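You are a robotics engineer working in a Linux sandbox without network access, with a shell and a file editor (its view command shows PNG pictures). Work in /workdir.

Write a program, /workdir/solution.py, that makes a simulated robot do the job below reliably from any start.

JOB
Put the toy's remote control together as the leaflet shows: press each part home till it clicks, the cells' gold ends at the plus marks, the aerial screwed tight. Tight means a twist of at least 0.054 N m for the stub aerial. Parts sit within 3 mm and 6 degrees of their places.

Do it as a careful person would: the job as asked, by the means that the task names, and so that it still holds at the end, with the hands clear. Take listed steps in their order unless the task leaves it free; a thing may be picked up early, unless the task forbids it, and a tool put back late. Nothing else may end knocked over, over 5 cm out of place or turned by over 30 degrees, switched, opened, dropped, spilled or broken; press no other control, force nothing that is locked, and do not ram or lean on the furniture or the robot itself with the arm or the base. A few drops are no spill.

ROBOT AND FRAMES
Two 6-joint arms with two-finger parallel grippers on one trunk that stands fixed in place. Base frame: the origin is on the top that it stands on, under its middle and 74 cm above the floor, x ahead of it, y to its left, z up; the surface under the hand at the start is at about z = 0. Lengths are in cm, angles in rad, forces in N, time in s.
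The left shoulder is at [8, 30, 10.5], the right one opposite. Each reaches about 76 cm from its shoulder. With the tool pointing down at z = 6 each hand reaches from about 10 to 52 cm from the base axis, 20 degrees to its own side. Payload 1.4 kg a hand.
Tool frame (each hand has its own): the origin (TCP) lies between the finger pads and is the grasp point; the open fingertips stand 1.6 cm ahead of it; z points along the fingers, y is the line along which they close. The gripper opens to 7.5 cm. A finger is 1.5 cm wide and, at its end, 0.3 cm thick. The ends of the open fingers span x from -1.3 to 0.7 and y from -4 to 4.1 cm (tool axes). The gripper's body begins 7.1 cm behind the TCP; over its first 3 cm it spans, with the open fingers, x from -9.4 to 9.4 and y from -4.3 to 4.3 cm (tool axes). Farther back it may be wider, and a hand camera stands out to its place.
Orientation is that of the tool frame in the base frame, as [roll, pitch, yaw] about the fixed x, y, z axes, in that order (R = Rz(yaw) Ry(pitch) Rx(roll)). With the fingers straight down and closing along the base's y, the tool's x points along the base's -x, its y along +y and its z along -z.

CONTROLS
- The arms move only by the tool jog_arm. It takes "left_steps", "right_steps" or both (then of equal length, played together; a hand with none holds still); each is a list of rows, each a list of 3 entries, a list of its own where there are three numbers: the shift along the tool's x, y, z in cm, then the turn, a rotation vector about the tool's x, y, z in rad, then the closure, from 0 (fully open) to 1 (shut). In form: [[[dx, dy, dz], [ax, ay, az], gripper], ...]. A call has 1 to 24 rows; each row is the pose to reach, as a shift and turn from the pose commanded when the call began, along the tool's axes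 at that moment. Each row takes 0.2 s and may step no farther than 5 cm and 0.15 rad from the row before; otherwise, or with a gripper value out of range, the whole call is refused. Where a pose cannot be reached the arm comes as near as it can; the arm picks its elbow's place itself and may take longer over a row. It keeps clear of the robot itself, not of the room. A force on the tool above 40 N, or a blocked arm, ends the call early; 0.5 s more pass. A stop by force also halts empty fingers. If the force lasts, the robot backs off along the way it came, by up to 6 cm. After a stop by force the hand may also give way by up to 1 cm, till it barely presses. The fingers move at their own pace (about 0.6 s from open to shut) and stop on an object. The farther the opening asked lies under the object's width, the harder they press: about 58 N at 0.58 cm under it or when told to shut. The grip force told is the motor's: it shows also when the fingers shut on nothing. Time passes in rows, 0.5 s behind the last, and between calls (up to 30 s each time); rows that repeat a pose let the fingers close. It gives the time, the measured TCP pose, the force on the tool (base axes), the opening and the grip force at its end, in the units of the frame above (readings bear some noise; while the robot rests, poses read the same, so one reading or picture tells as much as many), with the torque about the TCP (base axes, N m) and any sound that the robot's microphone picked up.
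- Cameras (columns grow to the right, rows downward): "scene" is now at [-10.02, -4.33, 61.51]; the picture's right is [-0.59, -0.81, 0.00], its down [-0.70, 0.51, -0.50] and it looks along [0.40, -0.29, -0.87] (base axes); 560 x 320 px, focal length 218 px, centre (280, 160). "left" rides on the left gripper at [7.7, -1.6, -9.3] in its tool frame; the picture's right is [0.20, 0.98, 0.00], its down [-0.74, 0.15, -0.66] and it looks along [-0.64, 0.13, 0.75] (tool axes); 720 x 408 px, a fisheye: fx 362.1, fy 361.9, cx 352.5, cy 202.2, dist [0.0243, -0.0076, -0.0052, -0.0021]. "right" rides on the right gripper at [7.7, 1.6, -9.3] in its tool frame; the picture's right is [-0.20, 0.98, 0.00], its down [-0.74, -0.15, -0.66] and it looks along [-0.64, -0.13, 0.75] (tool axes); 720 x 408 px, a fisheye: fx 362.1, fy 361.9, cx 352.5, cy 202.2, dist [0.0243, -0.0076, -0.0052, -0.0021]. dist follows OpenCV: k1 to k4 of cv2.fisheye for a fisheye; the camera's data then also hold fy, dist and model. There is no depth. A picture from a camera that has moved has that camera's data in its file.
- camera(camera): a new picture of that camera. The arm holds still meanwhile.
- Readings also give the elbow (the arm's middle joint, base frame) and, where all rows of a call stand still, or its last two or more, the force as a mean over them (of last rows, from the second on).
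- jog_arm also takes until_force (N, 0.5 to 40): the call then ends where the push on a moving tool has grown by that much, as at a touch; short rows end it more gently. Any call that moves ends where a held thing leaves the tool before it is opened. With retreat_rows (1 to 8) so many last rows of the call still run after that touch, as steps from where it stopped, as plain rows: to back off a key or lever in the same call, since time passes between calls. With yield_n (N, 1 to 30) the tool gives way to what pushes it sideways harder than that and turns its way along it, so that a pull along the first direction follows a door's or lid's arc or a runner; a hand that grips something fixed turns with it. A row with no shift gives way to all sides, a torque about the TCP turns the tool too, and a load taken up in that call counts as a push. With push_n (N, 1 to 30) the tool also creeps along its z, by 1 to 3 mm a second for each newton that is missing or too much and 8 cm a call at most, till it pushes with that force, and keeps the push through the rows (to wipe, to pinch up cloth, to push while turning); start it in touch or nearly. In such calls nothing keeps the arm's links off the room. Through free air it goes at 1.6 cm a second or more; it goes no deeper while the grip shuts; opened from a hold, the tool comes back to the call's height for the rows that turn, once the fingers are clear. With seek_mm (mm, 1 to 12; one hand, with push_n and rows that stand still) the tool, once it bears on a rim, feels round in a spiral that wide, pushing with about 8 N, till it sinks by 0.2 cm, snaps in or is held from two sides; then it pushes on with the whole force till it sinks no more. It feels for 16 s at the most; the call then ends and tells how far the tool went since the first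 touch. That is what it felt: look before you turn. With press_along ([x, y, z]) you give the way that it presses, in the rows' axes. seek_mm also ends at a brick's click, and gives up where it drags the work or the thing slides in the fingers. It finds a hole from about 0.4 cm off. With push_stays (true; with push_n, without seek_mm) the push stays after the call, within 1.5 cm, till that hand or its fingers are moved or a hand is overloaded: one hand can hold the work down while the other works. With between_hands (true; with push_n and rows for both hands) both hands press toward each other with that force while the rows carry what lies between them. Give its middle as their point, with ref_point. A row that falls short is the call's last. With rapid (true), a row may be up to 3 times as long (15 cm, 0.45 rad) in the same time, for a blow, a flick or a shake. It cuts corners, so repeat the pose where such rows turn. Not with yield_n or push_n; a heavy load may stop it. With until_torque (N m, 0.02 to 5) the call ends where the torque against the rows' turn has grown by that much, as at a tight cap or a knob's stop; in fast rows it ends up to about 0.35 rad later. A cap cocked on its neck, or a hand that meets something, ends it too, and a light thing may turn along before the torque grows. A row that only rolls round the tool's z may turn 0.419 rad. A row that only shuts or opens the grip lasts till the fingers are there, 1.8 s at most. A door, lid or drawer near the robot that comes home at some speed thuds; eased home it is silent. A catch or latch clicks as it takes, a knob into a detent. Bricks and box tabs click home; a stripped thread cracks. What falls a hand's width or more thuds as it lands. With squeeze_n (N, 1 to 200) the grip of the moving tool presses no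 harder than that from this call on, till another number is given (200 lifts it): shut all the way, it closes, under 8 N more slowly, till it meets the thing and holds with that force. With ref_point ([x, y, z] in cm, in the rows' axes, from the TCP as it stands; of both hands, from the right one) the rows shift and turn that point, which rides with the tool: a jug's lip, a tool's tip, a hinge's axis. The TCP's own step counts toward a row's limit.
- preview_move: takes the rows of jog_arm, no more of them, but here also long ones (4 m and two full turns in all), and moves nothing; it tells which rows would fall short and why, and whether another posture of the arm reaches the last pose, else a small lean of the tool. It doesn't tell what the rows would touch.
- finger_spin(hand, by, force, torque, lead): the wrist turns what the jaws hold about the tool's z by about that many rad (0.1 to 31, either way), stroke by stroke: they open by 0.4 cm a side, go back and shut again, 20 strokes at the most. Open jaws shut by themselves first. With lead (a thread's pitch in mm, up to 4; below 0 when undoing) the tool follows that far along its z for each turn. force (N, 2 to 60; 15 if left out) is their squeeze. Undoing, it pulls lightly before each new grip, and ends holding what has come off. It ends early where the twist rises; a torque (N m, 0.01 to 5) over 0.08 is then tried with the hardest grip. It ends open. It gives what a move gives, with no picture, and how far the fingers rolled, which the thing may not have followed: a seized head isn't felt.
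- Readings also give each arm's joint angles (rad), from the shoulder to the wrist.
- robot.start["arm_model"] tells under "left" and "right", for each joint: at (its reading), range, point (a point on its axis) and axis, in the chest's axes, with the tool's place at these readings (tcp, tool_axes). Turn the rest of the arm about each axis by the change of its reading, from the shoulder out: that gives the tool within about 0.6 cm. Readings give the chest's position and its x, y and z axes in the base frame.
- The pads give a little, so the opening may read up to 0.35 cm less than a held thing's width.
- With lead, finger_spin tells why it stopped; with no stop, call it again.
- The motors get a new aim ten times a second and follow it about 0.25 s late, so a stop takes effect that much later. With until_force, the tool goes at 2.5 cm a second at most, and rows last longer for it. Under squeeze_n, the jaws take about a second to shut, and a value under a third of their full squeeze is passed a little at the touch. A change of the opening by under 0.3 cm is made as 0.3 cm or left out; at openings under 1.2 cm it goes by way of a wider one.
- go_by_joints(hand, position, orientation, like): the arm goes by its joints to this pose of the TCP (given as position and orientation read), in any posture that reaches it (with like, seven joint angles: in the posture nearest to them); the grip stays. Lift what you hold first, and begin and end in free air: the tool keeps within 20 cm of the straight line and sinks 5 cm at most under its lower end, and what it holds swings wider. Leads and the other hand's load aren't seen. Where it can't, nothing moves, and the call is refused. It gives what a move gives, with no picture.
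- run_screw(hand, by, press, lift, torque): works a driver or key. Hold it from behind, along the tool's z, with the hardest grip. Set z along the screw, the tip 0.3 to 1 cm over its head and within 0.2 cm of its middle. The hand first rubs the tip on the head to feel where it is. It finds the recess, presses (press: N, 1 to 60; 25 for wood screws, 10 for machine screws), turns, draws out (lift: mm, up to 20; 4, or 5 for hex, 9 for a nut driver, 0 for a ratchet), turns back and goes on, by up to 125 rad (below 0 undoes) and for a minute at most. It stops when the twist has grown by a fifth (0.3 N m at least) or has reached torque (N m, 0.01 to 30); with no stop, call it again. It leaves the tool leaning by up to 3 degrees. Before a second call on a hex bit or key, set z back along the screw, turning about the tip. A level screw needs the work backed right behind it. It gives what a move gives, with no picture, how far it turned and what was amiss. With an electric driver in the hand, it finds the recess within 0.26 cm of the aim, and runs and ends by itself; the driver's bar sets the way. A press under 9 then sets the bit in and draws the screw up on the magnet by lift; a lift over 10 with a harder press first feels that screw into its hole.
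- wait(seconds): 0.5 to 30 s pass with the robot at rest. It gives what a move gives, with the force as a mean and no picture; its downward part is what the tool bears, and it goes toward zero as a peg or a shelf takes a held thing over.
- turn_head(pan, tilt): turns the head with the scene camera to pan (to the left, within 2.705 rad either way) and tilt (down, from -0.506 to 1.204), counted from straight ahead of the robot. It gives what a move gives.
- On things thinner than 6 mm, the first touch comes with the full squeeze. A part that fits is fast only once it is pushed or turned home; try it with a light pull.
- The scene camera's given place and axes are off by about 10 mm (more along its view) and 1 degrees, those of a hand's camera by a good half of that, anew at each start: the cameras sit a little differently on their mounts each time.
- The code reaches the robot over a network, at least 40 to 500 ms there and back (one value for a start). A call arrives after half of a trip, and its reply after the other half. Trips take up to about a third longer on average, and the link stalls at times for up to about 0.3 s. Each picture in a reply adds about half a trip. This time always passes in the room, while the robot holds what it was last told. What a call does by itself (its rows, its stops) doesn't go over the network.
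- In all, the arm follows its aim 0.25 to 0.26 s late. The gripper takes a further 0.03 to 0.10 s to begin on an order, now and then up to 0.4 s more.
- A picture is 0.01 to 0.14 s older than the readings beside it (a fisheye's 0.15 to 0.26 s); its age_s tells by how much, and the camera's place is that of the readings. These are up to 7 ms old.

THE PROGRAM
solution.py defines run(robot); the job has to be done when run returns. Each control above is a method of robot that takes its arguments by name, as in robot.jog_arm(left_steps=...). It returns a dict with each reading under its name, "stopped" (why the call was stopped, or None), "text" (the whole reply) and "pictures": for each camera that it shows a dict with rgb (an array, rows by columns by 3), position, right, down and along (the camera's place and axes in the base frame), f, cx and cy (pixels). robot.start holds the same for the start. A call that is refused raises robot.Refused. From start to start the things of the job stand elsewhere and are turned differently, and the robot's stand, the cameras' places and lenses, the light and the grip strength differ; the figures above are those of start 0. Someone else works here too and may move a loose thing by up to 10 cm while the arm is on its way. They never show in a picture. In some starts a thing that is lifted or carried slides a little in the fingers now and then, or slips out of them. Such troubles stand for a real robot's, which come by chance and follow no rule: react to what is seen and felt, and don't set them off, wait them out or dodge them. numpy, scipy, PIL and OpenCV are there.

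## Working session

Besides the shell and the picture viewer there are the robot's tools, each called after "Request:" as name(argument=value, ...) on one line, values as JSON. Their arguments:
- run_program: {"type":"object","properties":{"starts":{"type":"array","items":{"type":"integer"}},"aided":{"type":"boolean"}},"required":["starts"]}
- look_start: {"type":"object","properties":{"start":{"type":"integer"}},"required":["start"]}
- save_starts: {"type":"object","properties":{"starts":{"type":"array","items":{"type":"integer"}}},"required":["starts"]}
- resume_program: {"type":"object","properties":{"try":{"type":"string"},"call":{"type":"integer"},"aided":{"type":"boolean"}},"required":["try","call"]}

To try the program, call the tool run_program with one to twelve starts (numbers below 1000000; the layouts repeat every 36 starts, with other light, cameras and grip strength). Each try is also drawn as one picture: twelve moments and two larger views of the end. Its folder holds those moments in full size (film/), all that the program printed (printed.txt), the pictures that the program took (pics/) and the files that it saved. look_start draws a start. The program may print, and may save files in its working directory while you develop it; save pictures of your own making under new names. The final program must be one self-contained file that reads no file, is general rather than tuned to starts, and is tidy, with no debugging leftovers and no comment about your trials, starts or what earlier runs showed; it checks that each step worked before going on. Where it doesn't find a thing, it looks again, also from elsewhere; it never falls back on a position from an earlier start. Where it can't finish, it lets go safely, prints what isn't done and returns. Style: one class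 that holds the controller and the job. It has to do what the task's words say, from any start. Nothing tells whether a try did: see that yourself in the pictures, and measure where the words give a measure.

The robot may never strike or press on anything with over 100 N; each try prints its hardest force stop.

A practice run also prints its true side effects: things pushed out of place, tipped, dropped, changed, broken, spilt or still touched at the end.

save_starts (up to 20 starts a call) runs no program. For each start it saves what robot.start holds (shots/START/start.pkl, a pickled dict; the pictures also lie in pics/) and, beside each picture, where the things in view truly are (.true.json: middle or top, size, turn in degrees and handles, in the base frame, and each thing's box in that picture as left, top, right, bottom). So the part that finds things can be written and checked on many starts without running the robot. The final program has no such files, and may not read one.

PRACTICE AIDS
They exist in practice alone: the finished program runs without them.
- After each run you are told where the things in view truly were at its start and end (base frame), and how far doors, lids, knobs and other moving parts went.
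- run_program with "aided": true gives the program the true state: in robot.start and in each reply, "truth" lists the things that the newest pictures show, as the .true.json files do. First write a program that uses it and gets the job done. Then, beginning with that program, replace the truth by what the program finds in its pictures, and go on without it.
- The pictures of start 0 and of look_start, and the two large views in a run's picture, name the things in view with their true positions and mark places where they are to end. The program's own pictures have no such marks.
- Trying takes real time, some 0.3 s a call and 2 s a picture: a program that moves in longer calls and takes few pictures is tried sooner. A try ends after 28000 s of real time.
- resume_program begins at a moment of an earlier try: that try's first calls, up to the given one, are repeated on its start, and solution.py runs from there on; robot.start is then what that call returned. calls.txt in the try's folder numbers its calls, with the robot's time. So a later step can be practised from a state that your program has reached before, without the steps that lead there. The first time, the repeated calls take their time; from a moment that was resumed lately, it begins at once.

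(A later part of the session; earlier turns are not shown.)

```bash
cd /workdir && cat src/g_plan.py src/i_find.py
```

```text
    # ------------------------------------------------------------ planning

    def awkwardness(self, arm, tools, opening, skip, lift=4.5, back=False):
        """What it costs to come to each tool pose, from above or along the fingers; infinite where that can't be done.

        Poses like those in which the present step has gone wrong cost more. The fingers may brush what lies beside a
        part that is astray.
        """
        stack = np.stack([withdrawn(tools, distance, back) for distance in (0, lift / 3, lift)])
        joints = backward(arm, stack)
        slack = leeway(arm, joints).min(0)
        costs = np.where(slack > 0.03, 4 * np.maximum(0.2 - slack, 0), np.inf)
        able = np.isfinite(costs)
        if able.any():
            room, near, fenced = [gaps.reshape(3, -1).min(0) for gaps in self.clearance(
                arm, joints[:, able].reshape(-1, 6), opening, skip, load=False, partner=False)]
            least = -0.6 if any(t.astray for t in skip) else 0.08
            crowding = 0.5 * np.maximum(3.2 - room, 0) ** 2 + 2.5 * np.maximum(2 - fenced, 0)
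            crowding += 2 * np.maximum(0.6 - near, 0) + 12 * np.maximum(-near, 0)
            costs[able] += np.where((room > 0.7) & (near > least) & (fenced > -1), crowding, np.inf)
        for hand, tool in self.shunned:
            costs += (hand == arm.hand) * np.exp(-(((tools - tool) / (0.6, 0.6, 0.6, 10)) ** 2).sum((1, 2)))
        return costs

    def pick_options(self, thing):
        """For each arm and hold: the cost of taking a thing where it lies, the opening and the tool's pose on it.

        The more often the step has gone wrong, the more of the choice is left to chance.
        """
        holds = GRASPS[thing.name]
        wide, narrow = np.minimum(holds[0].width + np.array([holds[0].spare, 0.75]), 7.5)
        support = self.support(thing, thing.pose[:2, 3])
        skip = [thing, self.rest] if support.raised else [thing]
        styles = [(wide, 0, 0, 0), (narrow, 0, 0, 0.4), (narrow, 0.7, 0, 3), (narrow, -0.7, 0, 3)]
        if thing.astray:
            styles += [(narrow, slant, lift, 0.5 + 3 * lift) for slant in (0, 0.3, -0.3) for lift in (0, 0.2)]
        costs, openings, approaches = [], [], []
        for opening, slant, lift, extra in styles:
            sink = 0.1 * (thing.name == "cell" and not support.firm)
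            tools = shifted(np.array([slanted(hold, slant, opening) for hold in holds]), (lift - sink) * EZ)
            extra = extra + self.random.uniform(0, 0.6 * len(self.shunned), len(tools))
            costs.append([self.awkwardness(arm, thing.pose @ tools, opening, skip, thing.kind.lift, not support.raised)
                          + extra for arm in self.arms.values()])
            openings.append(opening)
            approaches.append(tools)
        best = np.argmin(costs, 0)
        return Rec(costs=np.min(costs, 0) + [hold.cost for hold in holds], openings=np.array(openings)[best],
                   approaches=np.array(approaches)[best, np.arange(len(holds))])

    def place_costs(self, thing, goals, skip=(), suits=None):
        """For each goal, arm and hold: the cost of setting a thing there; suits rates the tool poses for an arm."""
        holds = GRASPS[thing.name]
        tools = (np.asarray(goals)[:, None] @ np.array([hold.tool for hold in holds])).reshape(-1, 4, 4)
        costs = []
        for arm in self.arms.values():
            extra = suits(arm, tools) if suits else np.zeros(len(tools))
            able = np.isfinite(extra)
            extra[able] += self.awkwardness(arm, tools[able], holds[0].width + 0.6, [thing, *skip])
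            costs.append(extra.reshape(len(goals), -1))
        return np.stack(costs, 1)

    def plan(self, thing, picks, places):
        """The cheapest way to take a thing straight to one of the goals that the costs of places are for."""
        totals = picks.costs + places
        goal, arm, hold = np.unravel_index(totals.argmin(), totals.shape)
        return Rec(arm=self.arms[HANDS[arm]], hold=GRASPS[thing.name][hold], goal=goal, cost=totals.min(),
                   pick=(arm, hold), opening=picks.openings[arm, hold], approach=picks.approaches[arm, hold])

    def allowed(self, thing, plan):
        """Close to the robot itself, asks it whether the arm may come to the planned hold."""
        arm, back = plan.arm, not self.support(thing, thing.pose[:2, 3]).raised
        joints = backward(arm, np.array([withdrawn(thing.pose @ plan.approach, distance, back)
                                         for distance in (thing.kind.lift, 2.2, -0.2)]))
        if self.clearance(arm, joints, plan.opening)[2].min() > 4:
            return True
        self.set_opening(arm, plan.opening)
        self.make_room(arm, np.linspace(self.joints(arm), joints[0], 4))
        path = self.way(arm, joints[0])
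        if path is None:
            return False
        poses = forward(arm, np.vstack([path[np.linspace(0, len(path) - 1, 16).astype(int)], joints[1:]]) - arm.bias)
        reply = self.call("preview_move", **self.steps(arm, [offset(poses[0], row) for row in poses[1:]]))
        return "every row is in reach" in reply["text"]

    def free_spots(self, thing, near=(24, 0), margin=2.5):
        """Spots on the bare table, the best first, each as the poses in which the thing has room there."""
        grid = lattice(np.eye(3), (14, 44, 0), (7, 22, 0)) + (26, 0, 0)
        poses = np.array([[flat(x, y, thing.kind.stand, yaw) for yaw in ROUND] for x, y, _ in grid])
        body = lattice(np.eye(3), (thing.kind.high - thing.kind.low) / 2, (4, 1, 0)) + thing.kind.middle
        points = carry_all(poses, body) * (1, 1, 0)
        gaps = box_gaps([column(*box) for box in self.boxes([thing]) + self.room + self.stand], points).min(-1)
        costs = np.linalg.norm(grid[:, :2] - near, axis=1) + 2 * np.maximum(margin + 3 - gaps.max(1), 0)
        return [poses[k][gaps[k] > margin] for k in np.argsort(costs) if gaps[k].max() > margin]

    def relay(self, thing, picks, onward):
        """The best plan for setting a thing down where a hand can take it on; onward are the costs from there."""
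        plans, tried = [], []
        for poses in self.free_spots(thing):
            if len(tried) == 14 or plans and plans[0].cost < 0.4 * len(tried) + 2 + picks.costs.min():
                break
            if all(np.linalg.norm(poses[0][:2, 3] - spot) > 5 for spot in tried):
                tried.append(poses[0][:2, 3])
                there = self.place_costs(thing, poses)
                further = (there + onward + [hold.cost for hold in GRASPS[thing.name]]).min((1, 2))
                plan = self.plan(thing, picks, there + np.minimum(further, 20)[:, None, None])
                plan.spot = poses[plan.goal]
                plans = sorted(plans + [plan], key=lambda p: p.cost)
        if not plans or not np.isfinite(plans[0].cost):
            raise RuntimeError(f"no hand can take the {thing.name}")
        return plans[0]

    def choose(self, thing, places, patience):
        """The plan for the next pick: straight to a goal, or else to a spot on the table."""
        picks = self.pick_options(thing)
        for _ in range(25):
            plan = self.plan(thing, picks, places)
            plan.spot = None
            if plan.cost >= places.min() + patience or not self.support(thing, thing.pose[:2, 3]).firm:
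                plan = self.relay(thing, picks, places.min(0))
            self.trace("plan", (thing.name, plan.arm.hand, plan.cost, places.min(), None if plan.spot is None else plan.spot[:2, 3]))
            if self.allowed(thing, plan):
                return plan
            picks.costs[plan.pick] = np.inf
        raise RuntimeError(f"no hand may take the {thing.name}")

    def fetch(self, thing, goals, skip=(), suits=None, extra=0.0):
        """Takes a thing so that it can be brought to one of the goals, by way of the table if need be."""
        name, places = thing.name, self.place_costs(thing, goals, skip, suits) + np.reshape(extra, (-1, 1, 1))
        if not np.isfinite(places.min()):
            raise RuntimeError(f"no hand reaches the place for the {name}")
        for patience in (2.5, 5, 50, 50):
            plan = self.choose(thing, places, patience)
            self.pick(thing, plan)
            if plan.spot is None:
                return plan
            self.set_down(plan.arm, plan.spot)
            self.find(thing)
            if thing.name != name:
                break
        raise RuntimeError(f"the {name} can't be taken to its place")

    # ------------------------------------------------------------ finding things

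    def photograph_room(self):
        shots = []
        for pan in (0, 0.8, -0.8):
            self.call("turn_head", pan=pan, tilt=1.05)
            picture = self.call("camera", camera="scene")["pictures"]["scene"]
            shots.append(develop(picture, table_colour(picture), camera_of(picture)))
            shots[-1].hidden = self.blocked(shots[-1], [])
        return shots

    def calibrate_head(self, shots):
        """Corrects the place of the head's camera by the things that the hands have found."""
        middle = flat(25, 0)
        solids = sum([moved(inverse(middle) @ t.pose, t.kind.solids) for t in self.things if t.pose is not None], [])
        given = inverse(shots[0].camera) @ middle
        shifts, prior = lattice(np.eye(3), (4, 4, 0), (8, 8, 0)), belief(given, [2, 2, 1.5, 0.02, 0.02, 0.02])
        _, guess = search(shots[0], solids, [NAVY, ORANGE, PALE], given, shifts, count=3000)
        fitted = fit([(shots[0], solids, [])], guess, prior, (5, 4, 3, 2, 1.5)).pose
        for shot in shots:
            shot.camera = shot.camera @ given @ inverse(fitted)

    def map_room(self, shots):
        """Finds the leaflet and the table's edges; walls stand at two of these and a neighbour's table at a third."""
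        views = np.array([ground_view(shot) for shot in shots])
        bare = views.sum(0) / np.maximum((views != 0).sum(0), 1)
        table, (depth, width) = table_frame(bare)
        inside = (abs(carry(inverse(table), GROUND)[..., :2]) < (depth, width)).all(-1)
        leaflet = leaflet_frame(bare * inside, yaw_of(table))
        self.room = [(leaflet, (0, -21, -9), (19, 21, 6)), (leaflet, (2.5, -21, -9), (16, 21, 27)),
                     (table, (depth, -200, -9), (200, 200, 99)), (table, (-200, -200, -9), (200, -width, 99)),
                     (table, (-200, width + 5, -9), (200, 200, 28)), (table, (-200, width, -9), (200, 200, -1)),
                     (table, (-200, -200, -9), (-depth, 200, -1))]

    def nearest_arms(self, point):
        return sorted(self.arms.values(), key=lambda arm: np.linalg.norm(arm.points[0, :2] - point[:2]))

    def scan(self, shot, wanted):
        """Takes from a picture the large things that are known already, and the wanted ones that it shows."""
        view = inverse(shot.camera)
        for thing in self.things:
            if thing.pose is None or thing.holder or thing.seated is not None:
                continue
            middle = carry(view, thing.pose[:3, 3])
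            in_view = np.linalg.norm(middle) < 50 and look_up(shot, project(shot.lens, middle))[2]
            if in_view and (thing.name in LARGE or any(t.name == thing.name for t in wanted)):
                self.locate(shot, thing, 3.0)
        for thing in wanted:
            if thing.pose is None:
                self.locate(shot, thing, anywhere=True)

    def all_found(self, wanted):
        """Once each of the things seems to be found, takes a closer look at the doubtful ones."""
        if all(thing.pose is not None for thing in wanted):
            for thing in wanted:
                if thing.pose is not None and thing.trust < SURE and self.tuned():
                    self.inspect(thing)
        return all(thing.pose is not None for thing in wanted)

    def search_table(self, wanted, rounds=3):
        """Looks over the table with the hands' cameras, bit by bit; tells whether the wanted things were found."""
        reach = np.min([np.linalg.norm(GROUND - arm.points[0] * (1, 1, 0), axis=2) for arm in self.arms.values()], 0)
        worth = np.exp(-(((GROUND - (25, -5, 0)) / (30, 55, 1)) ** 2).sum(2))
        worth *= self.may_lie(GROUND) & (reach > 7) & (reach < 56)
        for distance, heading in ((33, 0.0), (27, 0.9), (23, -0.9))[:rounds]:
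            unseen = worth * self.random.uniform(0.8, 1.2, worth.shape)
            heading += self.random.uniform(-0.5, 0.5) * min(len(self.shunned), 2)
            for _ in range(32):
                if self.all_found(wanted):
                    return True
                density = cv2.GaussianBlur(unseen, (0, 0), 5) * (unseen > 0)
                if density.max() < 0.04:
                    break
                point = GROUND.reshape(-1, 3)[density.argmax()]
                unseen[np.linalg.norm(GROUND - point, axis=2) < 5] = 0
                arm = self.nearest_arms(point)[0]
                if self.aim(arm, point, distance=distance, heading=heading):
                    shot = self.snap(arm)
                    self.scan(shot, wanted)
                    shot.hidden |= self.blocked(shot, self.room[:2])
                    close = np.linalg.norm(GROUND - shot.camera[:3, 3], axis=2) < distance + 11
                    clear = close & (ground_view(shot) != 0)
                    unseen[cv2.erode(clear.astype(np.uint8), np.ones((5, 5), np.uint8)) > 0] = 0
        return self.all_found(wanted)

    def tumble(self, thing):
        """Allows that a part lies in another way than it did."""
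        if thing.place is not None:
            thing.seated, thing.tumbled, thing.trust = None, True, 0.0

    def inspect(self, thing):
        """Looks at a thing from close by, if need be from several sides; unless it shows there, its pose is forgotten.

        Where no camera gets near, a good earlier sighting will do for the first try.
        """
        near, far = self.nearest_arms(thing.pose[:2, 3])
        sightings, believed = 0, thing.trust > SURE and not self.shunned
        for arm, view in ((near, {}), (near, dict(distance=28, heading=1.0)), (far, dict(distance=26)),
                          (near, dict(distance=28, heading=-1.0)), (near, dict(distance=22, heading=0.5))):
            if not self.aim(arm, carry(thing.pose, (0, 0, 0.5)), **view):
                continue
            believed = False
            if self.locate(self.snap(arm), thing, 3.0, 0.3, anywhere=True):
                sightings += 1
                if thing.trust > SURE or sightings == 3:
                    thing.tumbled = False
                    return True
            elif not sightings:
                self.tumble(thing)
        if not believed:
            thing.pose = thing.group = None
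        return believed

    def find(self, thing):
        """Looks at a thing where it was last seen; if it isn't there, searches the whole table."""
        for _ in range(2):
            if (thing.pose is not None or self.search_table([thing])) and self.inspect(thing):
                return
        raise RuntimeError(f"the {thing.name} is lost")

    def tuned(self):
        return not any(arm.caution for arm in self.arms.values())

    def tune(self, arm):
        """Looks at a large thing from several postures, which tells how far the joints' readings are off."""
        def unhandy(thing):
            return abs(np.linalg.norm(thing.pose[:2, 3] - arm.points[0, :2]) - 28) + 8 * (thing is self.rest)

        sightings = 0
        for thing in sorted(self.things[:len(LARGE)], key=unhandy):
            for heading, lean, distance in ((0, (0, 0.1), 27), (1.3, (0.3, 0.3), 27), (-1.3, (-0.3, -0.1), 27),
                                            (0, (0, 0.5), 30), (0.4, (0, -0.1), 25)):
                if self.aim(arm, carry(thing.pose, (0, 0, 0.5)), distance=distance, heading=heading, lean=lean):
                    sightings += self.locate(self.snap(arm), thing, 3.0, 0.3, anywhere=True) is not None
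            if sightings >= 4:
                arm.caution = 0.0
                return
        raise RuntimeError(f"the {arm.hand} hand's camera shows too little")

    def survey(self):
        """Maps the room and finds the large things, by which the cameras and the arms are calibrated."""
        shots = self.photograph_room()
        self.map_room(shots)
        for arm in self.arms.values():
            self.rise(arm, 16 - self.tool(arm)[2, 3])
        if not self.search_table(self.things[:len(LARGE)]):
            raise RuntimeError("the case, the covers and the parts rest are not all found")
        for arm in self.arms.values():
            if arm.caution:
                self.tune(arm)
        self.calibrate_head(shots)
        self.map_room(shots)

    def take_stock(self):
        """Finds the small parts, so as to keep clear of them. One that stays hidden is sought when its turn comes."""
        self.search_table(self.things, 2)
        for thing in self.things:
            if thing.pose is None and thing.name == "aerial":
                self.find(thing)
            elif thing.pose is not None and thing.trust < SURE:
                self.inspect(thing)
```

```bash
cd /workdir && cat src/b_parts.py | sed -n 1,230p
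```

```text
# ---------------------------------------------------------------- the parts

TABLE, NAVY, PALE, DARK, RED, ORANGE, SKY, GREEN, GOLD, STEEL = range(10)

# Each colour against the table's: brightness, red over green, blue over green (as logs), spread of the hue.
TONES = [(TABLE, 0.05, 0.0, 0.0, 0.05), (TABLE, -0.3, 0.0, 0.0, 0.05), (TABLE, -0.65, -0.03, -0.02, 0.05),
         (NAVY, -0.6, 0.1, 0.54, 0.1), (NAVY, -1.0, -0.02, 0.48, 0.11), (NAVY, -1.55, -0.03, 0.62, 0.15),
         (PALE, 0.4, 0.33, 0.12, 0.07), (PALE, 0.0, 0.29, 0.1, 0.07), (PALE, -0.3, 0.26, 0.08, 0.06),
         (DARK, -0.85, 0.3, 0.13, 0.08), (DARK, -1.3, 0.17, 0.07, 0.1), (DARK, -1.9, 0.3, 0.0, 0.16),
         (RED, -0.55, 1.45, 0.0, 0.2), (RED, -0.9, 1.2, 0.02, 0.18),
         (ORANGE, -0.2, 0.96, -0.59, 0.15), (ORANGE, -0.8, 0.79, -0.46, 0.15), (ORANGE, -1.3, 0.8, -0.4, 0.15),
         (SKY, -0.13, -0.45, 0.49, 0.14), (SKY, -0.7, -0.6, 0.42, 0.14),
         (GREEN, -0.62, -0.6, -0.33, 0.1), (GREEN, -1.1, -0.62, -0.32, 0.1),
         (GREEN, -0.62, -0.27, -0.17, 0.07), (GREEN, -1.0, -0.33, -0.2, 0.07),
         (GOLD, -0.25, 0.47, -0.9, 0.2), (GOLD, -0.7, 0.25, -0.8, 0.2), (GOLD, 0.2, 0.45, -0.5, 0.12)]

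BOARD_ROW, CELL_ROW, STUD = 1.15, -1.905, 6.86
RIM, CELL_RADIUS, CELL_TILT, REST_TOP = 1.15, 0.69, 0.15, 0.6
TIP, TIP_X, GIVE = 1.6, 0.16, 0.027


def disc(x, y, radius, z, tag=DARK):
    return rod(x, y, radius, z, z + 0.005, tag)


def case_solids():
    solids = [block(0, 0, 14.9, 6.1, 0, 0.25, NAVY), block(0, -0.74, 14, 0.24, 0, RIM, NAVY),
              rod(0, BOARD_ROW, 0.29, 0.25, 1.17, NAVY), rod(STUD, BOARD_ROW, 0.19, RIM, 3.38, PALE),
              rod(-STUD, BOARD_ROW, 0.2, RIM, 1.62, NAVY)]
    for side in (1, -1):
        solids += [block(side * 6.865, 0, 1.27, 6.2, 0, RIM, NAVY), block(0, side * 2.982, 12.46, 0.236, 0, RIM, NAVY),
                   rod(side * 5.62, BOARD_ROW, 0.4, 0.25, 1.17, NAVY),
                   rod(side * 5.62, BOARD_ROW, 0.18, 1.17, 1.7, NAVY),
                   rod(side * STUD, CELL_ROW, 0.2, RIM, 1.62, NAVY),
                   block(side * 2.81, CELL_ROW, 3.04, 1.24, 0.25, 0.26, PALE)]
        for x in (1.0, 4.62):
            solids.append(block(side * x, CELL_ROW, 0.42, 2.0, 0.25, 0.63, NAVY))
            solids += [block(side * x, CELL_ROW + y, 0.42, 0.25, 0.25, RIM, NAVY) for y in (0.875, -0.875)]
    for x in (-5.61, 0, 5.61):
        tab = block(x, CELL_ROW, 0.54, 1.0, 0.25, 1.58, NAVY)
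        solids += [tab, loft(tab.high, block(x, CELL_ROW, 0.08, 1.0, 0, 1.74, PALE).high, PALE)]
    return solids


def board_solids():
    """The sides of the can and of the pins mirror the board, so only their tops show pale."""
    solids = [block(0, 0, 12.2, 2.9, 0, 0.16, GREEN), block(1.9, 0, 1.62, 1.79, 0.16, 1.07, GREEN),
              block(1.9, 0, 1.62, 1.79, 1.07, 1.08, PALE), rod(0, 0, 0.2, 0.16, 0.63, DARK)]
    for side in (1, -1):
        pins = [(-1.9, side * 0.7)] + [(side * 4.1 + x, y) for x in (0.5, -0.5) for y in (0.5, -0.5)]
        solids += [disc(side * 5.6, 0, 0.19, 0.16)] + [disc(x, y, 0.125, 0.7, PALE) for x, y in pins]
    return solids


def switch_solids(upper_face):
    """Bare metal looks pale or dark as the light falls; only a face that is turned up is always pale."""
    return [upper_face, block(0, 0, 2, 2, 0, 0.9, STEEL), rod(0, 0, 0.51, 0.9, 1.21, DARK, 0.23),
            rod(0, 0, 0.2, 1.21, 2.66, STEEL)]


def face_solids():
    solids = [block(0, 0, 15, 3.8, 0, 1.44, ORANGE), disc(6.83, 0, 0.27, 1.44)]
    solids += [disc(x, 0, 0.62, 1.44) for x in (-4.1, 0, 4.1)]
    for side in (1, -1):
        arrow = side * np.array([(1.51, 0), (1.02, 0.26), (1.02, -0.26)])
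        solids += [prism(arrow + (4.1, 0), 1.44, 1.445, DARK), prism(arrow[:, ::-1] - (4.1, 0), 1.44, 1.445, DARK)]
    return solids


def aerial_solids():
    return [rod(0, 0, 0.666, 0, 1.34, DARK), rod(0, 0, 0.666, 1.34, 1.89, DARK, 0.35),
            rod(0, 0, 0.317, 1.89, 6.48, DARK, 0.228), rod(0, 0, 0.224, 6.48, 6.58, RED, 0.324),
            rod(0, 0, 0.324, 6.58, 6.95, RED), rod(0, 0, 0.324, 6.95, 7.2, RED, 0.18)]


def cell_solids():
    return moved(pose(turn=PI / 2 * EY), [rod(0, 0, 0.68, -2.5, 0.86, GREEN), rod(0, 0, 0.695, 0.86, 2.5, GOLD)])


def finger_solids(opening):
    """Both fingers in the tool's frame; each ring is z, the far x, the inner y and the outer y."""
    rings = [(1.44, -0.4, -0.02, 0.275), (-1.21, -2.87, 0.08, 0.74), (-6.16, -6.7, 0.39, 2.8)]
    solids = []
    for side in (1, -1):
        loops = [[(x, side * (opening / 2 + y), z)
                  for x, y in ((0.72, inner), (0.72, outer), (far, outer), (far, inner))]
                 for z, far, inner, outer in rings]
        solids += [loft(a, b, DARK) for a, b in zip(loops, loops[1:])]
    return solids


def kind(solids, colours, period=2 * PI, stand=0.0):
    """A kind of part: it looks the same after a turn by period (0: any), and stand is its z when on the table."""
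    low, high = bounds(solids)
    return Rec(solids=solids, colours=colours, period=period, stand=stand, low=low, high=high, middle=(low + high) / 2,
               lift=max(4.5, high[2] + 1))


KINDS = {
    "case": kind(case_solids(), [NAVY, ORANGE]),
    "rest": kind([block(0, 0, 16, 12.4, REST_TOP - 0.02, REST_TOP, PALE)], [PALE], PI),
    "board": kind(board_solids(), [GREEN]),
    "switch": kind(switch_solids(block(0, 0, 2, 2, 0.9, 0.902, PALE)), [PALE], PI / 2),
    "button": kind([rod(0, 0, 0.815, 0, 0.54, RED), rod(0, 0, 0.58, 0.54, 1.58, RED),
                    rod(0, 0, 0.58, 1.58, 1.8, RED, 0.46)], [RED], 0),
    "module": kind([block(0, 0, 1.3, 2.6, 0, 0.87, SKY)], [SKY], PI),
    "face cover": kind(face_solids(), [ORANGE]),
    "knob": kind([rod(0, 0, 0.75, 0, 0.97, DARK), rod(0, 0, 0.75, 0.97, 1.17, STEEL, 0.61)], [DARK], 0),
    "aerial": kind(aerial_solids(), [DARK], 0),
    "cell": kind(cell_solids(), [GREEN, GOLD], stand=CELL_RADIUS),
    "battery cover": kind([block(0, 0, 15, 2.35, 0, 1.19, NAVY)], [NAVY], PI),
}
KINDS["case"].high[2] = 1.75
SURE, LEVEL = 1.05, 0.05
LARGE = ["case", "rest", "face cover", "battery cover"]
SMALL = ["board", "aerial", "module", "button"] + 2 * ["cell", "lying switch", "knob"]


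def new_thing(name):
    """A thing with its pose in the base frame, in_tool while a hand holds it and seated once it is put in the case.

    It is fast when it is known to sit home, and stuck when a light pull did not free it. One that has tumbled may lie
    in any way; if it has been handled, even astray, on top of something else. Sightings of one group show it at one
    and the same spot, and trust rates the best of these.
    """
    return Rec(name=name, kind=KINDS[name], pose=None, trust=0.0, group=None, holder=None, in_tool=None, anchor=None,
               place=None, seated=None, fast=False, stuck=False, handled=False, tumbled=False, astray=False, pushes=0)


def upright(name):
    return name.replace("lying ", "").replace("propped ", "")


def reshape(thing, name, astray=False):
    thing.name, thing.kind, thing.astray = name, KINDS[name], astray


def grasp(x, tip, yaw, pitch=0.0):
    """The tool in a part's frame, with its fingertips at that x and height; at yaw 0 it closes along the part's y."""
    turn = rotation(yaw * EZ) @ rotation(pitch * EY) @ DOWN
    return pose((x, 0, tip + 0.45 * abs(np.sin(pitch))), turn) @ pose((-0.05, 0, -TIP))


def poke(yaw, pitch):
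    """The tool with the lowest part of its fingertips at the origin."""
    return pose(turn=rotation(yaw * EZ) @ rotation(pitch * EY) @ DOWN) @ pose((0.5 * np.sign(pitch) - TIP_X, 0, -TIP))


def grasps(width, spots, tip, yaws=(0, PI), pitches=(0, -0.2, 0.2, -0.4, 0.4, -0.6, 0.6), ground=0.0, spare=1.6):
    """Ways to hold a part; spots are x and cost, ground is the height of what lies under the open fingertips."""
    return [Rec(tool=grasp(x, tip, yaw, pitch), width=width, cost=cost + 3 * abs(pitch), ground=ground, spare=spare,
                feels=True) for x, cost in spots for yaw in yaws for pitch in pitches]


def slanted(hold, slant, opening):
    """A hold leant sideways, so that one fingertip stands that much higher than the other."""
    tips = pose(carry(hold.tool, (0.05, 0, TIP)))
    lift = max(0, hold.ground + 0.05 + 0.6 * abs(slant) - tips[2, 3])
    lean = pose(turn=slant / opening * np.cross(EZ, hold.tool[:3, 1]))
    return shifted(tips @ lean @ inverse(tips) @ hold.tool, lift * EZ)


ROUND = np.arange(12) * PI / 6
GRASPS = {
    "case": grasps(6.2, [(0, 0), (2.5, 0.5), (-2.5, 0.5)], 0.3),
    "board": grasps(1.79, [(1.9, 0)], 0.4, ground=0.16, spare=0.75),
    "switch": grasps(2.0, [(0, 0)], 0.28, ROUND[::3]),
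    "button": grasps(1.16, [(0, 0)], 0.9, ROUND),
    "module": grasps(2.6, [(0, 0)], 0.28),
    "face cover": grasps(3.8, [(0, 0)], 0.7),
    "knob": grasps(1.5, [(0, 0)], 0.3, ROUND),
    "aerial": grasps(1.36, [(0, 0)], 0.5, ROUND, (0,)),
    "cell": grasps(1.38, [(0, 0), (1.2, 0.8), (-1.2, 0.8)], -0.25, ground=-CELL_RADIUS),
    "battery cover": grasps(2.35, [(-3, 0)], 0.8, (0,)) + grasps(2.35, [(3, 0)], 0.8, (PI,)),
}


def add_lying(name, roll, spot, width, tip, foot, leans, solids=None):
    """Adds the kind and the holds of a part that has rolled over about its x, onto its side or its tip.

    It is held at the height spot of its own, with the fingertips that high over the table. Set down on the edge of its
    foot at one of the leans, it falls upright.
    """
    solids, rolled = solids or KINDS[upright(name)].solids, pose(turn=roll * EX)
    low, high = bounds(moved(rolled, solids))
    lying = shifted(rolled, (0, -(low[1] + high[1]) / 2, -low[2]))
    form = KINDS[name] = kind(moved(lying, solids), KINDS[upright(name)].colours)
    form.tipped = [pose(-foot * EY, lean * EX) @ pose(foot * EY) @ inverse(lying) for lean in leans]
    across = flat(0, carry(lying, spot * EZ)[1], 0, -PI / 2)
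    GRASPS[name] = [Rec(tool=across @ grasp(0, tip, yaw, lean * np.cos(yaw)), width=width, ground=0.0,
                        cost=abs(lean - 0.6) / 2 + 9 * (lean > 0.6) * (lean - 0.6), spare=1.6, feels=tip < 0.4)
                    for yaw in (0, PI) for lean in (0.7, 0.6, 0.5, 0.4, 0.2, 0, -0.2, -0.4, -0.6)]


SWITCH_ON_SIDE = switch_solids(block(0, 1.001, 2, 0.002, 0, 0.9, PALE))
add_lying("lying switch", PI / 2, 0.5, 2.0, 0.4, 1.0, (0.37, 0.55), SWITCH_ON_SIDE)
add_lying("propped switch", PI / 2 + 0.43, 0.5, 2.0, 0.4, 1.0, (0.37, 0.55), SWITCH_ON_SIDE)
add_lying("lying knob", PI / 2, 0.55, 1.5, 0.25, 0.75, (0.37, 0.55))
add_lying("lying button", PI / 2 + 0.22, 1.2, 1.16, 0.15, 0.815, (0.37, 0.55))
add_lying("lying aerial", PI / 2 + 0.06, 4.6, 0.53, 0.05, 0.666, (0.04,))

PUSHES = (8, 12, 17, 22, 27, 31)
GRIP, THREAD, TIGHT = 55, 8 * PI, 0.054


def place(name, x, y, z, rim, entered, spot=None, gap=0.0, pushes=PUSHES, free=False, tilt=0.0):
    """A part's place in the case.

    Beside its pins it comes to rest rim above it; below entered it is on them. It takes the pushes while it is held.
    Once it is let go, fingertips that are gap apart press it at spot; a part with no such spot does not click. Unless
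    it is free, the fingers close across the case, leaning by tilt.
    """
    return Rec(name=name, pose=flat(x, y, z), rim=rim, entered=entered, pushes=pushes, free=free, tilt=tilt, gap=gap,
               spot=None if spot is None else np.add((x, y, z), spot))


PLACES = [place("board", 0, BOARD_ROW, 1.2, 0.57, 0.35, (1.9, 0, 1.08)),
          *[place("switch", x, BOARD_ROW, 1.36, 0.54, 0.33, (0, 0, 0.9), 1.3) for x in (4.1, -4.1)],
          place("button", 0, BOARD_ROW, 1.36, 0.5, 0.25, pushes=(8,)),
          place("module", -1.9, BOARD_ROW, 1.36, 0.54, 0.33, (0, 0, 0.87), 1.3),
          place("face cover", 0, 1.18, 1.2, 2.2, 0.35, (-1.7, 0, 1.44), 1.3),
          *[place("knob", x, BOARD_ROW, 3.26, 0.8, 0.45, (0, 0, 1.17), free=True) for x in (4.1, -4.1)],
          place("aerial", STUD, BOARD_ROW, 3.0, 0.4, 0.2, pushes=(8,), free=True),
          *[place("cell", x, CELL_ROW, 1.36, 1.0, 0.78, (0, 0, 0.6), 0.7, (), tilt=CELL_TILT)
            for x in (2.81, -2.81)],
          place("battery cover", 0, -1.92, 1.2, 0.7, None, (0, 0, 1.19), pushes=())]
```

```bash
cd /workdir && cat dev/lg.sh dev/ov.sh; dev/lg.sh 081:218 | awk '/STEP.*face/{f=1} f' | cut -c1-170 | head -70
```

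```text
#!/bin/sh
# lg.sh run [extra grep -v pattern] [width]
cat /workdir/runs/$(printf %03d ${1%%:*})_start${1##*:}/log.txt | cut -c1-${3:-200} | grep -v "^    [a-zA-Z~ ]*[~^]\| loc .*q0.[6-9].*[0-9]\] *\(e[0-9.]*\)\? [0-9.]*s$\| held .*q0.[5-9]\|   miss\|^cam .*True${2:+\|$2}"
#!/bin/bash
# overview of a batch
for d in /workdir/runs/$(printf %03d $1)_start${2:-*}; do echo "== ${d##*_start}: $(grep -c . $d/printed.txt)"; awk '/^STEP/{step=$2":"$3} /TROUBLE/{c=$2; $1="";$2=""; k=step $0; if(k!=last){if(last!="")print "  ",first,last,"x" n; n=0; first=c}; last=k; n++} /SLIP|LANDED|Error/{print substr($0,1,150)} END{if(last!="")print "  ",first,last,"x" n}' $d/log.txt; donedev/lg.sh: line 3: printf: 081: invalid octal number
cat: /workdir/runs/000_start218/log.txt: No such file or directory
```

```bash
cd /workdir && dev/lg.sh 81:218 | awk '/STEP.*face/{f=1} f' | cut -c1-170 | head -60; cat src/f_look.py | sed -n 1,320p
```

```text
STEP 10 face cover CHECKPOINT 362
   plan c364 ('face cover', 'right', (6.002937517911106), (6.0), None)
   touch c372 -27.34 -25.27 -0.2 -179.88 -0.43 117.62 F 0.2 0.6 3.9 o 5.44
   floor c372 -0.12582331395382917
   grip c378 3.74 51.2 [-0.5, -0.4, 0.0]
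   hold c378 [-0.09, -0.01, -0.06] [-0.0, 0.2, -0.1]
 loc 387 r case None 0.4s
   TROUBLE c387 the case is not where it was
      at compare:1782 < compare:2594 < steer:1807 < approach:1831 < bring:2319 < fit_part:2398
   pull c390 ((0.26), [(0.33), (0.56)])
   sticks True [([-0.0, 1.1, 5.9], [4.9, 6.8], -1, 2)]
 loc 396 l case None 0.4s
   tips c405 [0.1, 0.04, -1.09] [-0.5, -1.0, -0.8]
   touch c406 -1.55 1.23 3.66 179.55 1.13 -179.23 F 0.1 0.7 2.4 o 1.33
   press c407 -1.56 1.29 3.57 179.43 1.13 -179.23 F 0.1 0.3 10.2 o 1.33
   press c408 -1.55 1.31 3.5 179.43 1.24 -179.23 F -0.2 -0.5 13.7 o 1.33
   press c409 -1.55 1.31 3.44 179.37 1.24 -179.23 F 0.4 0.0 20.1 o 1.33
   press c410 -1.55 1.33 3.4 179.37 1.24 -179.23 F -0.3 -1.3 23.1 o 1.33
   press c411 -1.66 1.38 3.25 179.26 0.9 -179.23 F -0.1 -0.3 26.8 o 1.33
   press c412 -1.76 1.49 2.95 178.76 0.65 -179.23 F 0.6 0.2 31.3 o 1.33
   press c413 -1.58 1.29 3.62 179.54 1.36 -179.35 F -0.1 -1.1 3.5 o 1.33
DONE face cover calls 53 cpu 12 t 706 [([-0.1, 1.2, 3.1], [1.2, 4.9], -1, 8)]
   ALSO [([-0.1, 1.2, 3.1], [1.2, 4.9], -1, 8)] [] [([0.0, 3.4], 0)]
   AGAIN 4 5 c415
 loc 418 r case q0.55 s0.38 n585 [19.83, -0.1, 0.3, 0.7, -0.34, 89.9] e0.3 1.6s
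 loc 421 r case None 1.5s
   TROUBLE c421 the case is not where it was
      at sight:1681 < push_home:1956 < press_again:2408
 loc 425 l case None 1.5s
 loc 427 l case None 1.4s
 loc 431 r case None 1.5s
 loc 434 l case None 1.5s
 loc 436 l case None 1.5s
 loc 449 l case None 1.6s
 loc 451 l case None 1.5s
 loc 454 r case None 1.6s
 loc 457 l case None 1.5s
 loc 459 l case None 1.5s
   TROUBLE c459 the case is lost
      at find:2182
 loc 477 l rest None 0.1s
 loc 494 r battery cover None 0.1s
 loc 552 l battery cover None 0.1s
 loc 601 r battery cover None 0.1s
 loc 628 l rest None 0.1s
 loc 637 r battery cover None 0.1s
 loc 667 r battery cover None 0.1s
 loc 671 l rest None 0.1s
 loc 687 l case None 1.6s
 loc 689 l case None 1.3s
 loc 692 r case None 1.4s
 loc 695 l case None 1.4s
 loc 697 l case None 1.4s
 loc 719 l rest None 0.1s
 loc 745 l battery cover None 0.1s
 loc 770 r battery cover q0.52 s0.53 n41 [11.46, 18.3, -0.08, 0.23, -0.11, 30.14] e5.5 WRONG 0.1s
 loc 776 l rest q0.56 s0.38 n176 [24.53, 24.17, -0.08, 0.39, -0.01, 89.83] e0.2 0.2s
 loc 799 l battery cover q0.52 s0.45 n114 [3.23, 11.83, -0.01, -0.28, 0.08, 32.42] e5.0 WRONG 0.1s
 loc 812 r battery cover None 0.1s
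   TROUBLE c820 the case is lost

    # ------------------------------------------------------------ looking with the hands

    def calibrate_camera(self, arm):
        """Finds where the camera sits on its hand from the outline of the open fingers."""
        picture = self.call("camera", camera=arm.hand)["pictures"][arm.hand]
        arm.white = table_colour(picture)
        given = inverse(camera_of(picture)) @ tool_of(self.reading, arm.hand)
        shot = develop(picture, arm.white, None)
        shot.hidden[335:] = True
        fingers = finger_solids(self.opening(arm))
        _, guess = search(shot, fingers, [DARK], given, lattice(np.eye(3), (1.2, 1.2, 1.6), (6, 6, 4)), count=600)
        result = fit([(shot, fingers, [])], guess, belief(given, [0.5, 0.5, 0.6] + [0.012] * 3), (10, 7, 5, 3, 2, 1.5))
        arm.mount = inverse(result.pose)
        if result.quality < 0.55 and len(self.shunned) < 4:
            raise RuntimeError(f"the {arm.hand} fingers can't be made out")

    def snap(self, arm):
        """A new picture, with the hand's own fingers masked."""
        picture = self.call("camera", camera=arm.hand)["pictures"][arm.hand]
        shot = develop(picture, arm.white, self.tool(arm) @ arm.mount)
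        shot.arm, shot.joints = arm, self.joints(arm) - arm.bias
        shot.fingers = finger_solids(self.opening(arm)), inverse(arm.mount)
        shot.hidden = paint(shot, *shot.fingers)
        shot.hidden[392:] = True
        shot.hidden[345:, :290] = shot.hidden[345:, 420:] = True
        return shot

    def solids(self, thing):
        """A thing's solids; the case's include what sits fast in it."""
        if thing is not self.case:
            return thing.kind.solids
        return sum([moved(t.seated, t.kind.solids) for t in self.things if t.fast], thing.kind.solids)

    def masked(self, shot, thing):
        """The shot without what may hide a thing: its neighbours, parts loose in the case and the part held."""
        view = inverse(shot.camera)
        hidden = shot.hidden.copy()
        for t in self.things:
            if t is thing or t.pose is None or t.fast or t is self.rest or t is self.case:
                continue
            vague = t.seated is not None or t.tumbled and thing is self.case
            if t is shot.arm.held:
                hidden |= paint(shot, t.kind.solids, inverse(shot.arm.mount) @ t.in_tool, 1)
            elif t.holder is None and t.kind is not thing.kind and (t.trust > SURE or vague):
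                hidden |= paint(shot, t.kind.solids, view @ t.pose, 9 if vague else 1)
        return Rec(**dict(vars(shot), hidden=hidden))

    def beyond(self, thing, spot):
        """How far a spot lies outside a thing, as seen from above."""
        if thing.pose is None or thing.holder is not None:
            return np.inf
        return box_gaps([column(thing.pose, thing.kind.low, thing.kind.high)], np.array([(*spot[:2], 0)]))[0]

    def support(self, thing, spot):
        """The height at which a thing lies at a spot. It is not firm when astray, nor is a cell at the rest's edge."""
        gap = np.inf if thing.name in LARGE else self.beyond(self.rest, spot)
        perched = thing.name == "cell" and -0.8 < gap < 2.9
        raised = 0.45 if perched else (gap < 0) * (1.5 if thing.name == "board" else REST_TOP)
        if thing.astray and self.beyond(self.case, spot) < 1.5:
            raised = 2.65 if self.face.fast and self.beyond(self.face, spot) < 0.3 else 1.5
        return Rec(height=thing.kind.stand + raised, raised=raised > 0, firm=not (perched or thing.astray))

    def lying_belief(self, shot, thing, T):
        """A thing that lies firm lies flat, as far as the arm's own pose is known."""
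        world = shot.camera @ T
        support = self.support(thing, world[:2, 3])
        level = flat(*world[:2, 3], world[2, 3] if thing.astray else support.height, yaw_of(world))
        J = np.kron(np.eye(2), level[:3, :3].T) @ sensitivity(shot.arm, shot.joints + shot.arm.bias, world[:3, 3])
        own = [3, 3, 0.15, 0.01, 0.01, 0.5] if support.firm else [3, 3, 0.15, 0.01, 0.15, 0.5]
        if thing.astray:
            own[2:5] = 0.8, 0.2, 0.2
        spread = J @ shot.arm.spread @ J.T + np.diag(np.square(own))
        return Rec(pose=inverse(shot.camera) @ level, information=np.linalg.inv(spread), rise=np.sqrt(spread[2, 2]))

    def remote_in(self, shot):
        return [(self.solids(self.case), inverse(shot.camera) @ self.case.pose)]

    def rate(self, shot, thing, T, prior, spans=(6, 4, 2.5, 1.5), others=()):
        """Fits a thing's edges, beginning at T in the camera's frame, and rates the fit by edges and colours."""
        solids = self.solids(thing)
        result = fit([(shot, solids, others)], T, prior, spans)
        probes = probes_of(solids, result.pose, 2000, others)
        result.score = likeness(shot, probes, thing.kind.colours, result.pose[None], 0.05)[0]
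        result.merit = result.score + result.quality if result.count > 15 else 0.0
        result.trust = result.merit * result.count / (result.count + 15)
        return result

    def examine(self, shot, thing, guess, reach, turn):
        """The best fit of a thing that lies within reach and turn of a guessed pose."""
        solids, colours, period = self.solids(thing), thing.kind.colours, thing.kind.period
        view = inverse(shot.camera)
        T = view @ guess
        others = self.remote_in(shot) if thing.astray else []
        results = [self.rate(shot, thing, T, self.lying_belief(shot, thing, T), others=others)] if turn < 1 else []
        if results and results[0].quality > 0.72 and results[0].score > 0.5:
            return results[0]
        axes = np.c_[view[:3, :2], unit(T[:3, 3]) / abs(view[:3, 2] @ unit(T[:3, 3]))]
        rise = self.lying_belief(shot, thing, T).rise
        size = (thing.kind.high - thing.kind.low)[:2].max()
        step = 0.09 if size > 10 else 0.26
        count = int(min(turn, period / 2) / step)
        turns = np.arange(-count, count + 1) * step
        _, T = search(shot, solids, colours, T, lattice(axes, (reach, reach, 0), (6, 6, 0)), turns)
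        if thing.astray:
            results.append(self.rate(shot, thing, T, self.lying_belief(shot, thing, T), others=others))
        for flip in (0, PI) if count * step > 2 and size > 4 else (0,):
            shifts = lattice(axes, (reach / 5, reach / 5, 1.5 * rise), (4, 4, 2 if rise > 0.3 else 0))
            _, fine = search(shot, solids, colours, T @ flat(0, 0, 0, flip), shifts,
                             np.array([0, -1, 1]) * step / 3 if period else (0,), 500)
            results.append(self.rate(shot, thing, fine, self.lying_belief(shot, thing, fine), others=others))
        return max(results, key=lambda result: result.merit)

    def rivals(self, shot, thing, T):
        """The other small things that are taken to lie where this one would, at that pose in the camera's frame."""
        middle, twins = carry(shot.camera @ T, thing.kind.middle), max(1.4, np.linalg.norm(T[:3, 3]) / 12)
        others = [t for t in self.things[len(LARGE):] if t is not thing and t.pose is not None and t.holder is None]
        gaps = [np.linalg.norm((carry(t.pose, t.kind.middle) - middle)[:2]) for t in others]
        return [t for t, gap in zip(others, gaps) if thing.name not in LARGE and (
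            gap < twins if upright(t.name) == upright(thing.name) else gap < 1.4 and t.seated is None)]

    def plausible(self, shot, thing, T):
        """Tells whether a thing can lie at that pose in the camera's frame, and is not just a bit of the remote."""
        middle = carry(shot.camera @ T, thing.kind.middle)
        if not self.may_lie(middle[None])[0]:
            return False
        if not thing.astray:
            return not (thing.tumbled and thing.handled and self.beyond(self.case, middle) < -0.3)
        points = carry(T, probes_of(thing.kind.solids, T, 300).points)
        rows, columns, _ = look_up(shot, project(shot.lens, points))
        own = sum(shot.odds[colour, rows, columns] for colour in thing.kind.colours)
        alike = [NAVY, PALE, DARK, STEEL] if thing.kind.colours == [DARK] else thing.kind.colours
        behind = np.isin(cast(self.remote_in(shot), unit(points))[1], alike)
        borne = any(self.beyond(t, middle) < thing.kind.high[0] + 0.5 for t in self.things if t is not thing)
        return borne and 0.3 < middle[2] < 8 and (thing.name in LARGE or own @ behind < 0.65 * own.sum())

    def candidates(self, shot, thing, reach, turn, anywhere):
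        """The good fits of a thing near where it was last seen, else anywhere in the picture.

        A faint fit will do for a small part that shows just where it was last seen well.
        """
        def good(result):
            clear = result.quality > 0.45 and result.score > 0.25 and result.merit > 0.9
            faint = known and result.quality > 0.5 and result.score > 0.15
            expected = faint and np.linalg.norm(offset(thing.pose, shot.camera @ result.pose)[:2]) < 1
            if not (clear or expected or result.quality > 0.62 and result.count > 200):
                return False
            return self.plausible(shot, thing, result.pose) and not any(
                upright(t.name) == upright(thing.name) or t.trust > result.trust
                for t in self.rivals(shot, thing, result.pose))

        view, results = self.masked(shot, thing), []
        known = thing.pose is not None and thing.trust > SURE and thing.name not in LARGE
        if thing.tumbled and thing.pose is not None:
            height = max(self.support(thing, thing.pose[:2, 3]).height, thing.astray * thing.pose[2, 3])
            guess = flat(*thing.pose[:2, 3], height, yaw_of(thing.pose))
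            results = [self.examine(view, thing, guess, *scope) for scope in ((1.0, 0.2), (reach, PI))]
        elif thing.pose is not None:
            results = [self.examine(view, thing, thing.pose, reach, turn if thing.trust else PI)]
        results = [result for result in results if good(result)]
        if anywhere and not any(result.merit > 1.2 for result in results):
            reach = 0.6 + (thing.kind.high - thing.kind.low).max() / 4
            others = [self.examine(view, thing, guess, reach, PI) for guess in self.patches(view, thing)[:4]]
            least = max([result.merit + 0.15 for result in results], default=1.05)
            results += [result for result in others if good(result) and result.merit > least and result.quality > 0.5]
        return results

    def locate(self, shot, thing, reach=1.5, turn=0.2, anywhere=False):
        """Finds a thing in a picture and notes its pose; for one that has tumbled, each way of lying is tried."""
        known = thing.name, thing.astray
        names = [name for name in KINDS if upright(name) == upright(thing.name)]
        if thing.astray or thing.tumbled and thing.handled:
            self.locate(shot, self.case)
        forms = [(name, astray) for name in names for astray in (False, True) if thing.handled or not astray]
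        found = []
        for name, astray in forms if thing.tumbled else [known]:
            reshape(thing, name, astray)
            for result in self.candidates(shot, thing, reach, turn, anywhere):
                inside = thing.tumbled and self.beyond(self.case, (shot.camera @ result.pose)[:2, 3]) < 0
                doubt = 0.2 * (astray != inside) + 0.05 * (name != known[0])
                found.append((result.merit - doubt, (name, astray), result))
        _, form, best = max(found, key=lambda entry: entry[0], default=(0, known, None))
        reshape(thing, *form)
        if best is not None:
            if thing.name == "face cover" and self.end_for_end(shot, best.pose):
                turned = best.pose @ flat(0, 0, 0, PI)
                best = self.rate(self.masked(shot, thing), thing, turned, self.lying_belief(shot, thing, turned))
            self.note(shot, thing, best)
        return best

    def blocked(self, shot, boxes):
        """The pixels that show the robot or one of the boxes."""
        view = inverse(shot.camera)
        mask = paint(shot, [box_solid(*box) for box in boxes + self.stand], view, 0)
        for arm in self.arms.values():
            centres, radii = self.balls(arm, self.joints(arm))
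            own = arm is getattr(shot, "arm", None)
            for centre, radius in list(zip(carry(view, centres), radii))[:(arm.links < 2).sum() if own else None]:
                if centre[2] > radius:
                    distance = centre[2] if shot.lens.dist is None else np.linalg.norm(centre)
                    size = radius * shot.lens.focal[0] / distance
                    mask |= np.linalg.norm(pixel_grid(shot.lens) - project(shot.lens, centre), axis=2) < 0.85 * size
        return mask

    def patches(self, shot, thing):
        """Poses at the patches of a thing's colours and about its size, the likeliest first.

        The outlines of the robot and the leaflet are known only roughly, so patches are taken with and without them.
        """
        extent = thing.kind.high - thing.kind.low
        blocked = self.blocked(shot, self.room[:2])
        core = distance_transform_edt(blocked) > 22
        hidden = shot.hidden
        if thing is not self.case and not thing.astray and self.case.pose is not None:
            hidden = hidden | paint(shot, *self.remote_in(shot)[0], 3)
        found = []
        for mask, doubt in ((hidden | blocked, 0), (hidden, 0.4)):
            for pixels in blobs(Rec(odds=shot.odds, hidden=mask), thing.kind.colours, 40):
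                middle = thing.kind.low[2] + 0.45 * extent[2]
                spot = on_plane(shot.lens, shot.camera, pixels.mean(0), middle + thing.kind.stand)
                spot = on_plane(shot.lens, shot.camera, pixels.mean(0), middle + self.support(thing, spot).height)
                distance = np.linalg.norm(spot - shot.camera[:3, 3])
                share = len(pixels) * (distance / shot.lens.focal[0]) ** 2 / (extent[0] * extent[1])
                away = 0 if thing.pose is None else np.linalg.norm(spot[:2] - thing.pose[:2, 3])
                free = self.may_lie(spot[None])[0] and core[tuple(pixels.T[::-1])].mean() < 0.5
                fresh = all(np.linalg.norm(guess[:2, 3] - spot[:2]) > 0.7 for _, guess in found)
                if 0.25 < share < 3.5 and distance < 55 and away < 22 and free and fresh:
                    guess = flat(*spot[:2], self.support(thing, spot).height)
                    found.append((abs(np.log(share)) + away / 8 + doubt, guess))
        return [guess for _, guess in sorted(found, key=lambda entry: entry[0])]

    def has_moved(self, thing, seen, variances):
        turn = wrap(yaw_of(seen) - yaw_of(thing.pose), thing.kind.period) if thing.name in LARGE else 0
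        shift = np.linalg.norm(seen[:2, 3] - thing.pose[:2, 3])
        return shift > 0.8 + 2 * np.sqrt(variances[:2].sum()) or abs(turn) > 0.03 + 3 * np.sqrt(variances[5])

    def note(self, shot, thing, result):
        """Takes a sighting into the things' poses and into the arm's calibration."""
        arm = shot.arm
        seen = shot.camera @ result.pose
        J = sensitivity(arm, shot.joints + arm.bias, seen[:3, 3])
        if thing.group is None or self.has_moved(thing, seen, np.diag(J @ arm.spread @ J.T)):
            self.groups += 1
            thing.group, thing.trust = self.groups, 0.0
        for rival in self.rivals(shot, thing, result.pose):
            rival.pose = rival.group = None
        support = self.support(thing, seen[:2, 3])
        level = support.firm and not thing.tumbled and (arm.caution or seen[2, 2] > np.cos(LEVEL))
        if result.quality > 0.55 and level and arm.held is None:
            noise = 4 * np.linalg.inv(result.information + 1e-3 * np.eye(6)) + np.diag([0.1] * 3 + [0.006] * 3) ** 2
            self.sightings = self.sightings[:48] + self.sightings[48:][-40:] + [Rec(
                hand=arm.hand, joints=shot.joints, in_tool=arm.mount @ result.pose, height=support.height,
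                group=thing.group, information=np.linalg.inv(noise))]
            solve_errors(self.arms, self.sightings)
            shot.camera = forward(arm, shot.joints + arm.bias) @ arm.mount
        self.put(thing, shot.camera @ result.pose)
        thing.trust = max(thing.trust, result.trust)
        if thing is self.case:
            self.read_marks(shot, result.pose)

    def read_marks(self, shot, T):
        """Adds up, for each cell's bay, how much redder its end towards the aerial is than the other."""
        spots = np.array([[(x + way, CELL_ROW, 0.27) for way in (1, -1)] for x in (2.81, -2.81)])
        patches = spots[:, :, None] + lattice(np.eye(3), (0.2, 0.2, 0), (1, 1, 0))
        rows, columns, shown = look_up(shot, project(shot.lens, carry(T, patches)))
        self.plus += (shot.odds[RED, rows, columns] * shown).mean(2) @ (1, -1)

    def end_for_end(self, shot, T):
        """Tells whether the face cover's arrows and its hole for the aerial show at the other end than in that pose."""
        marks = np.array([(6.83, 0, 1.44), (5.28, 0, 1.44), (2.92, 0, 1.44), (-4.1, 1.18, 1.44), (-4.1, -1.18, 1.44)])
        rows, columns, shown = look_up(shot, project(shot.lens, carry(T, np.array([marks, marks * (-1, -1, 1)]))))
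        here, there = ((1 - shot.odds[ORANGE, rows, columns]) * shown).sum(1)
        return there > here + 0.5

    def put(self, thing, T):
        thing.pose = T
        if thing is self.case:
            for part in self.things:
                if part.seated is not None:
                    part.pose = T @ part.seated

    def viewpoints(self, arm, point, distance, headings, leans):
        """Tool poses from which the camera has the point just beyond the fingertips."""
        sight = arm.mount[:3, :3] @ unit((0, -0.22, 1))
        bearing = np.arctan2(*(point - arm.points[0])[1::-1])
        poses = []
        for heading, lean in zip(headings, leans):
            turn = rotation(bearing * EZ) @ rotation((lean[0], -lean[1], 0)) @ rotation(heading * EZ) @ DOWN
            poses.append(pose(point - turn @ (sight * distance + arm.mount[:3, 3]), turn))
        return np.array(poses)

    def vantage(self, arm, point, distance=20, heading=0.0, lean=(0.0, 0.1)):
        """The clear pose for a look at the point that is nearest to the one asked, or None."""
        options = np.array([(h, side, ahead) for h in np.arange(-1.8, 1.9, 0.45) for side in (0, -0.3, 0.3, -0.6, 0.6)
                            for ahead in (-0.7, -0.5, -0.3, -0.1, 0.1, 0.3, 0.5, 0.75)])
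        poses = self.viewpoints(arm, point, distance, options[:, 0], options[:, 1:])
        joints = backward(arm, poses)
        room, near, fenced = self.clearance(arm, joints, partner=self.other(arm).held is not None)
        costs = 0.4 * abs(options[:, 0] - heading) + abs(options[:, 1:] - lean).sum(1) + 0.3 * np.maximum(3 - room, 0)
        costs[(leeway(arm, joints) < 0.05) | (room < 1.5) | (near < 1.5) | (fenced < 2.5)] = np.inf
        return poses[costs.argmin()] if np.isfinite(costs.min()) else None

    def measure_held(self, shot, loose=False):
        """Fits the pose of the part in the fingers, which is near its anchor unless it has slid."""
        arm = shot.arm
        part, view = arm.held, inverse(arm.mount)
        axes = view[:3, :3]
        T = view @ part.in_tool
        if not loose:
            pitch = 0.03 if part.kind.high[0] > 2 else 0.008
            prior = belief(view @ part.anchor, [0.15, 0.06, 0.02, 0.008, pitch, 0.012], axes)
            return self.rate(shot, part, T, prior, (4, 2.5, 1.5), self.remote_in(shot))
        if part.kind.high[0] > 2:
            shifts, sigmas = lattice(axes, (1.0, 0.1, 0.9), (8, 1, 6)), [0.5, 0.08, 0.5, 0.02, 0.2, 0.02]
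        else:
            shifts, sigmas = lattice(axes, (0, 0.1, 0.8), (0, 1, 8)), [0.15, 0.08, 0.25, 0.02, 0.06, 0.02]
        _, guess = search(shot, part.kind.solids, part.kind.colours, T, shifts)
        return self.rate(shot, part, guess, belief(T, sigmas, axes), (8, 6, 4, 2.5, 1.5))
```

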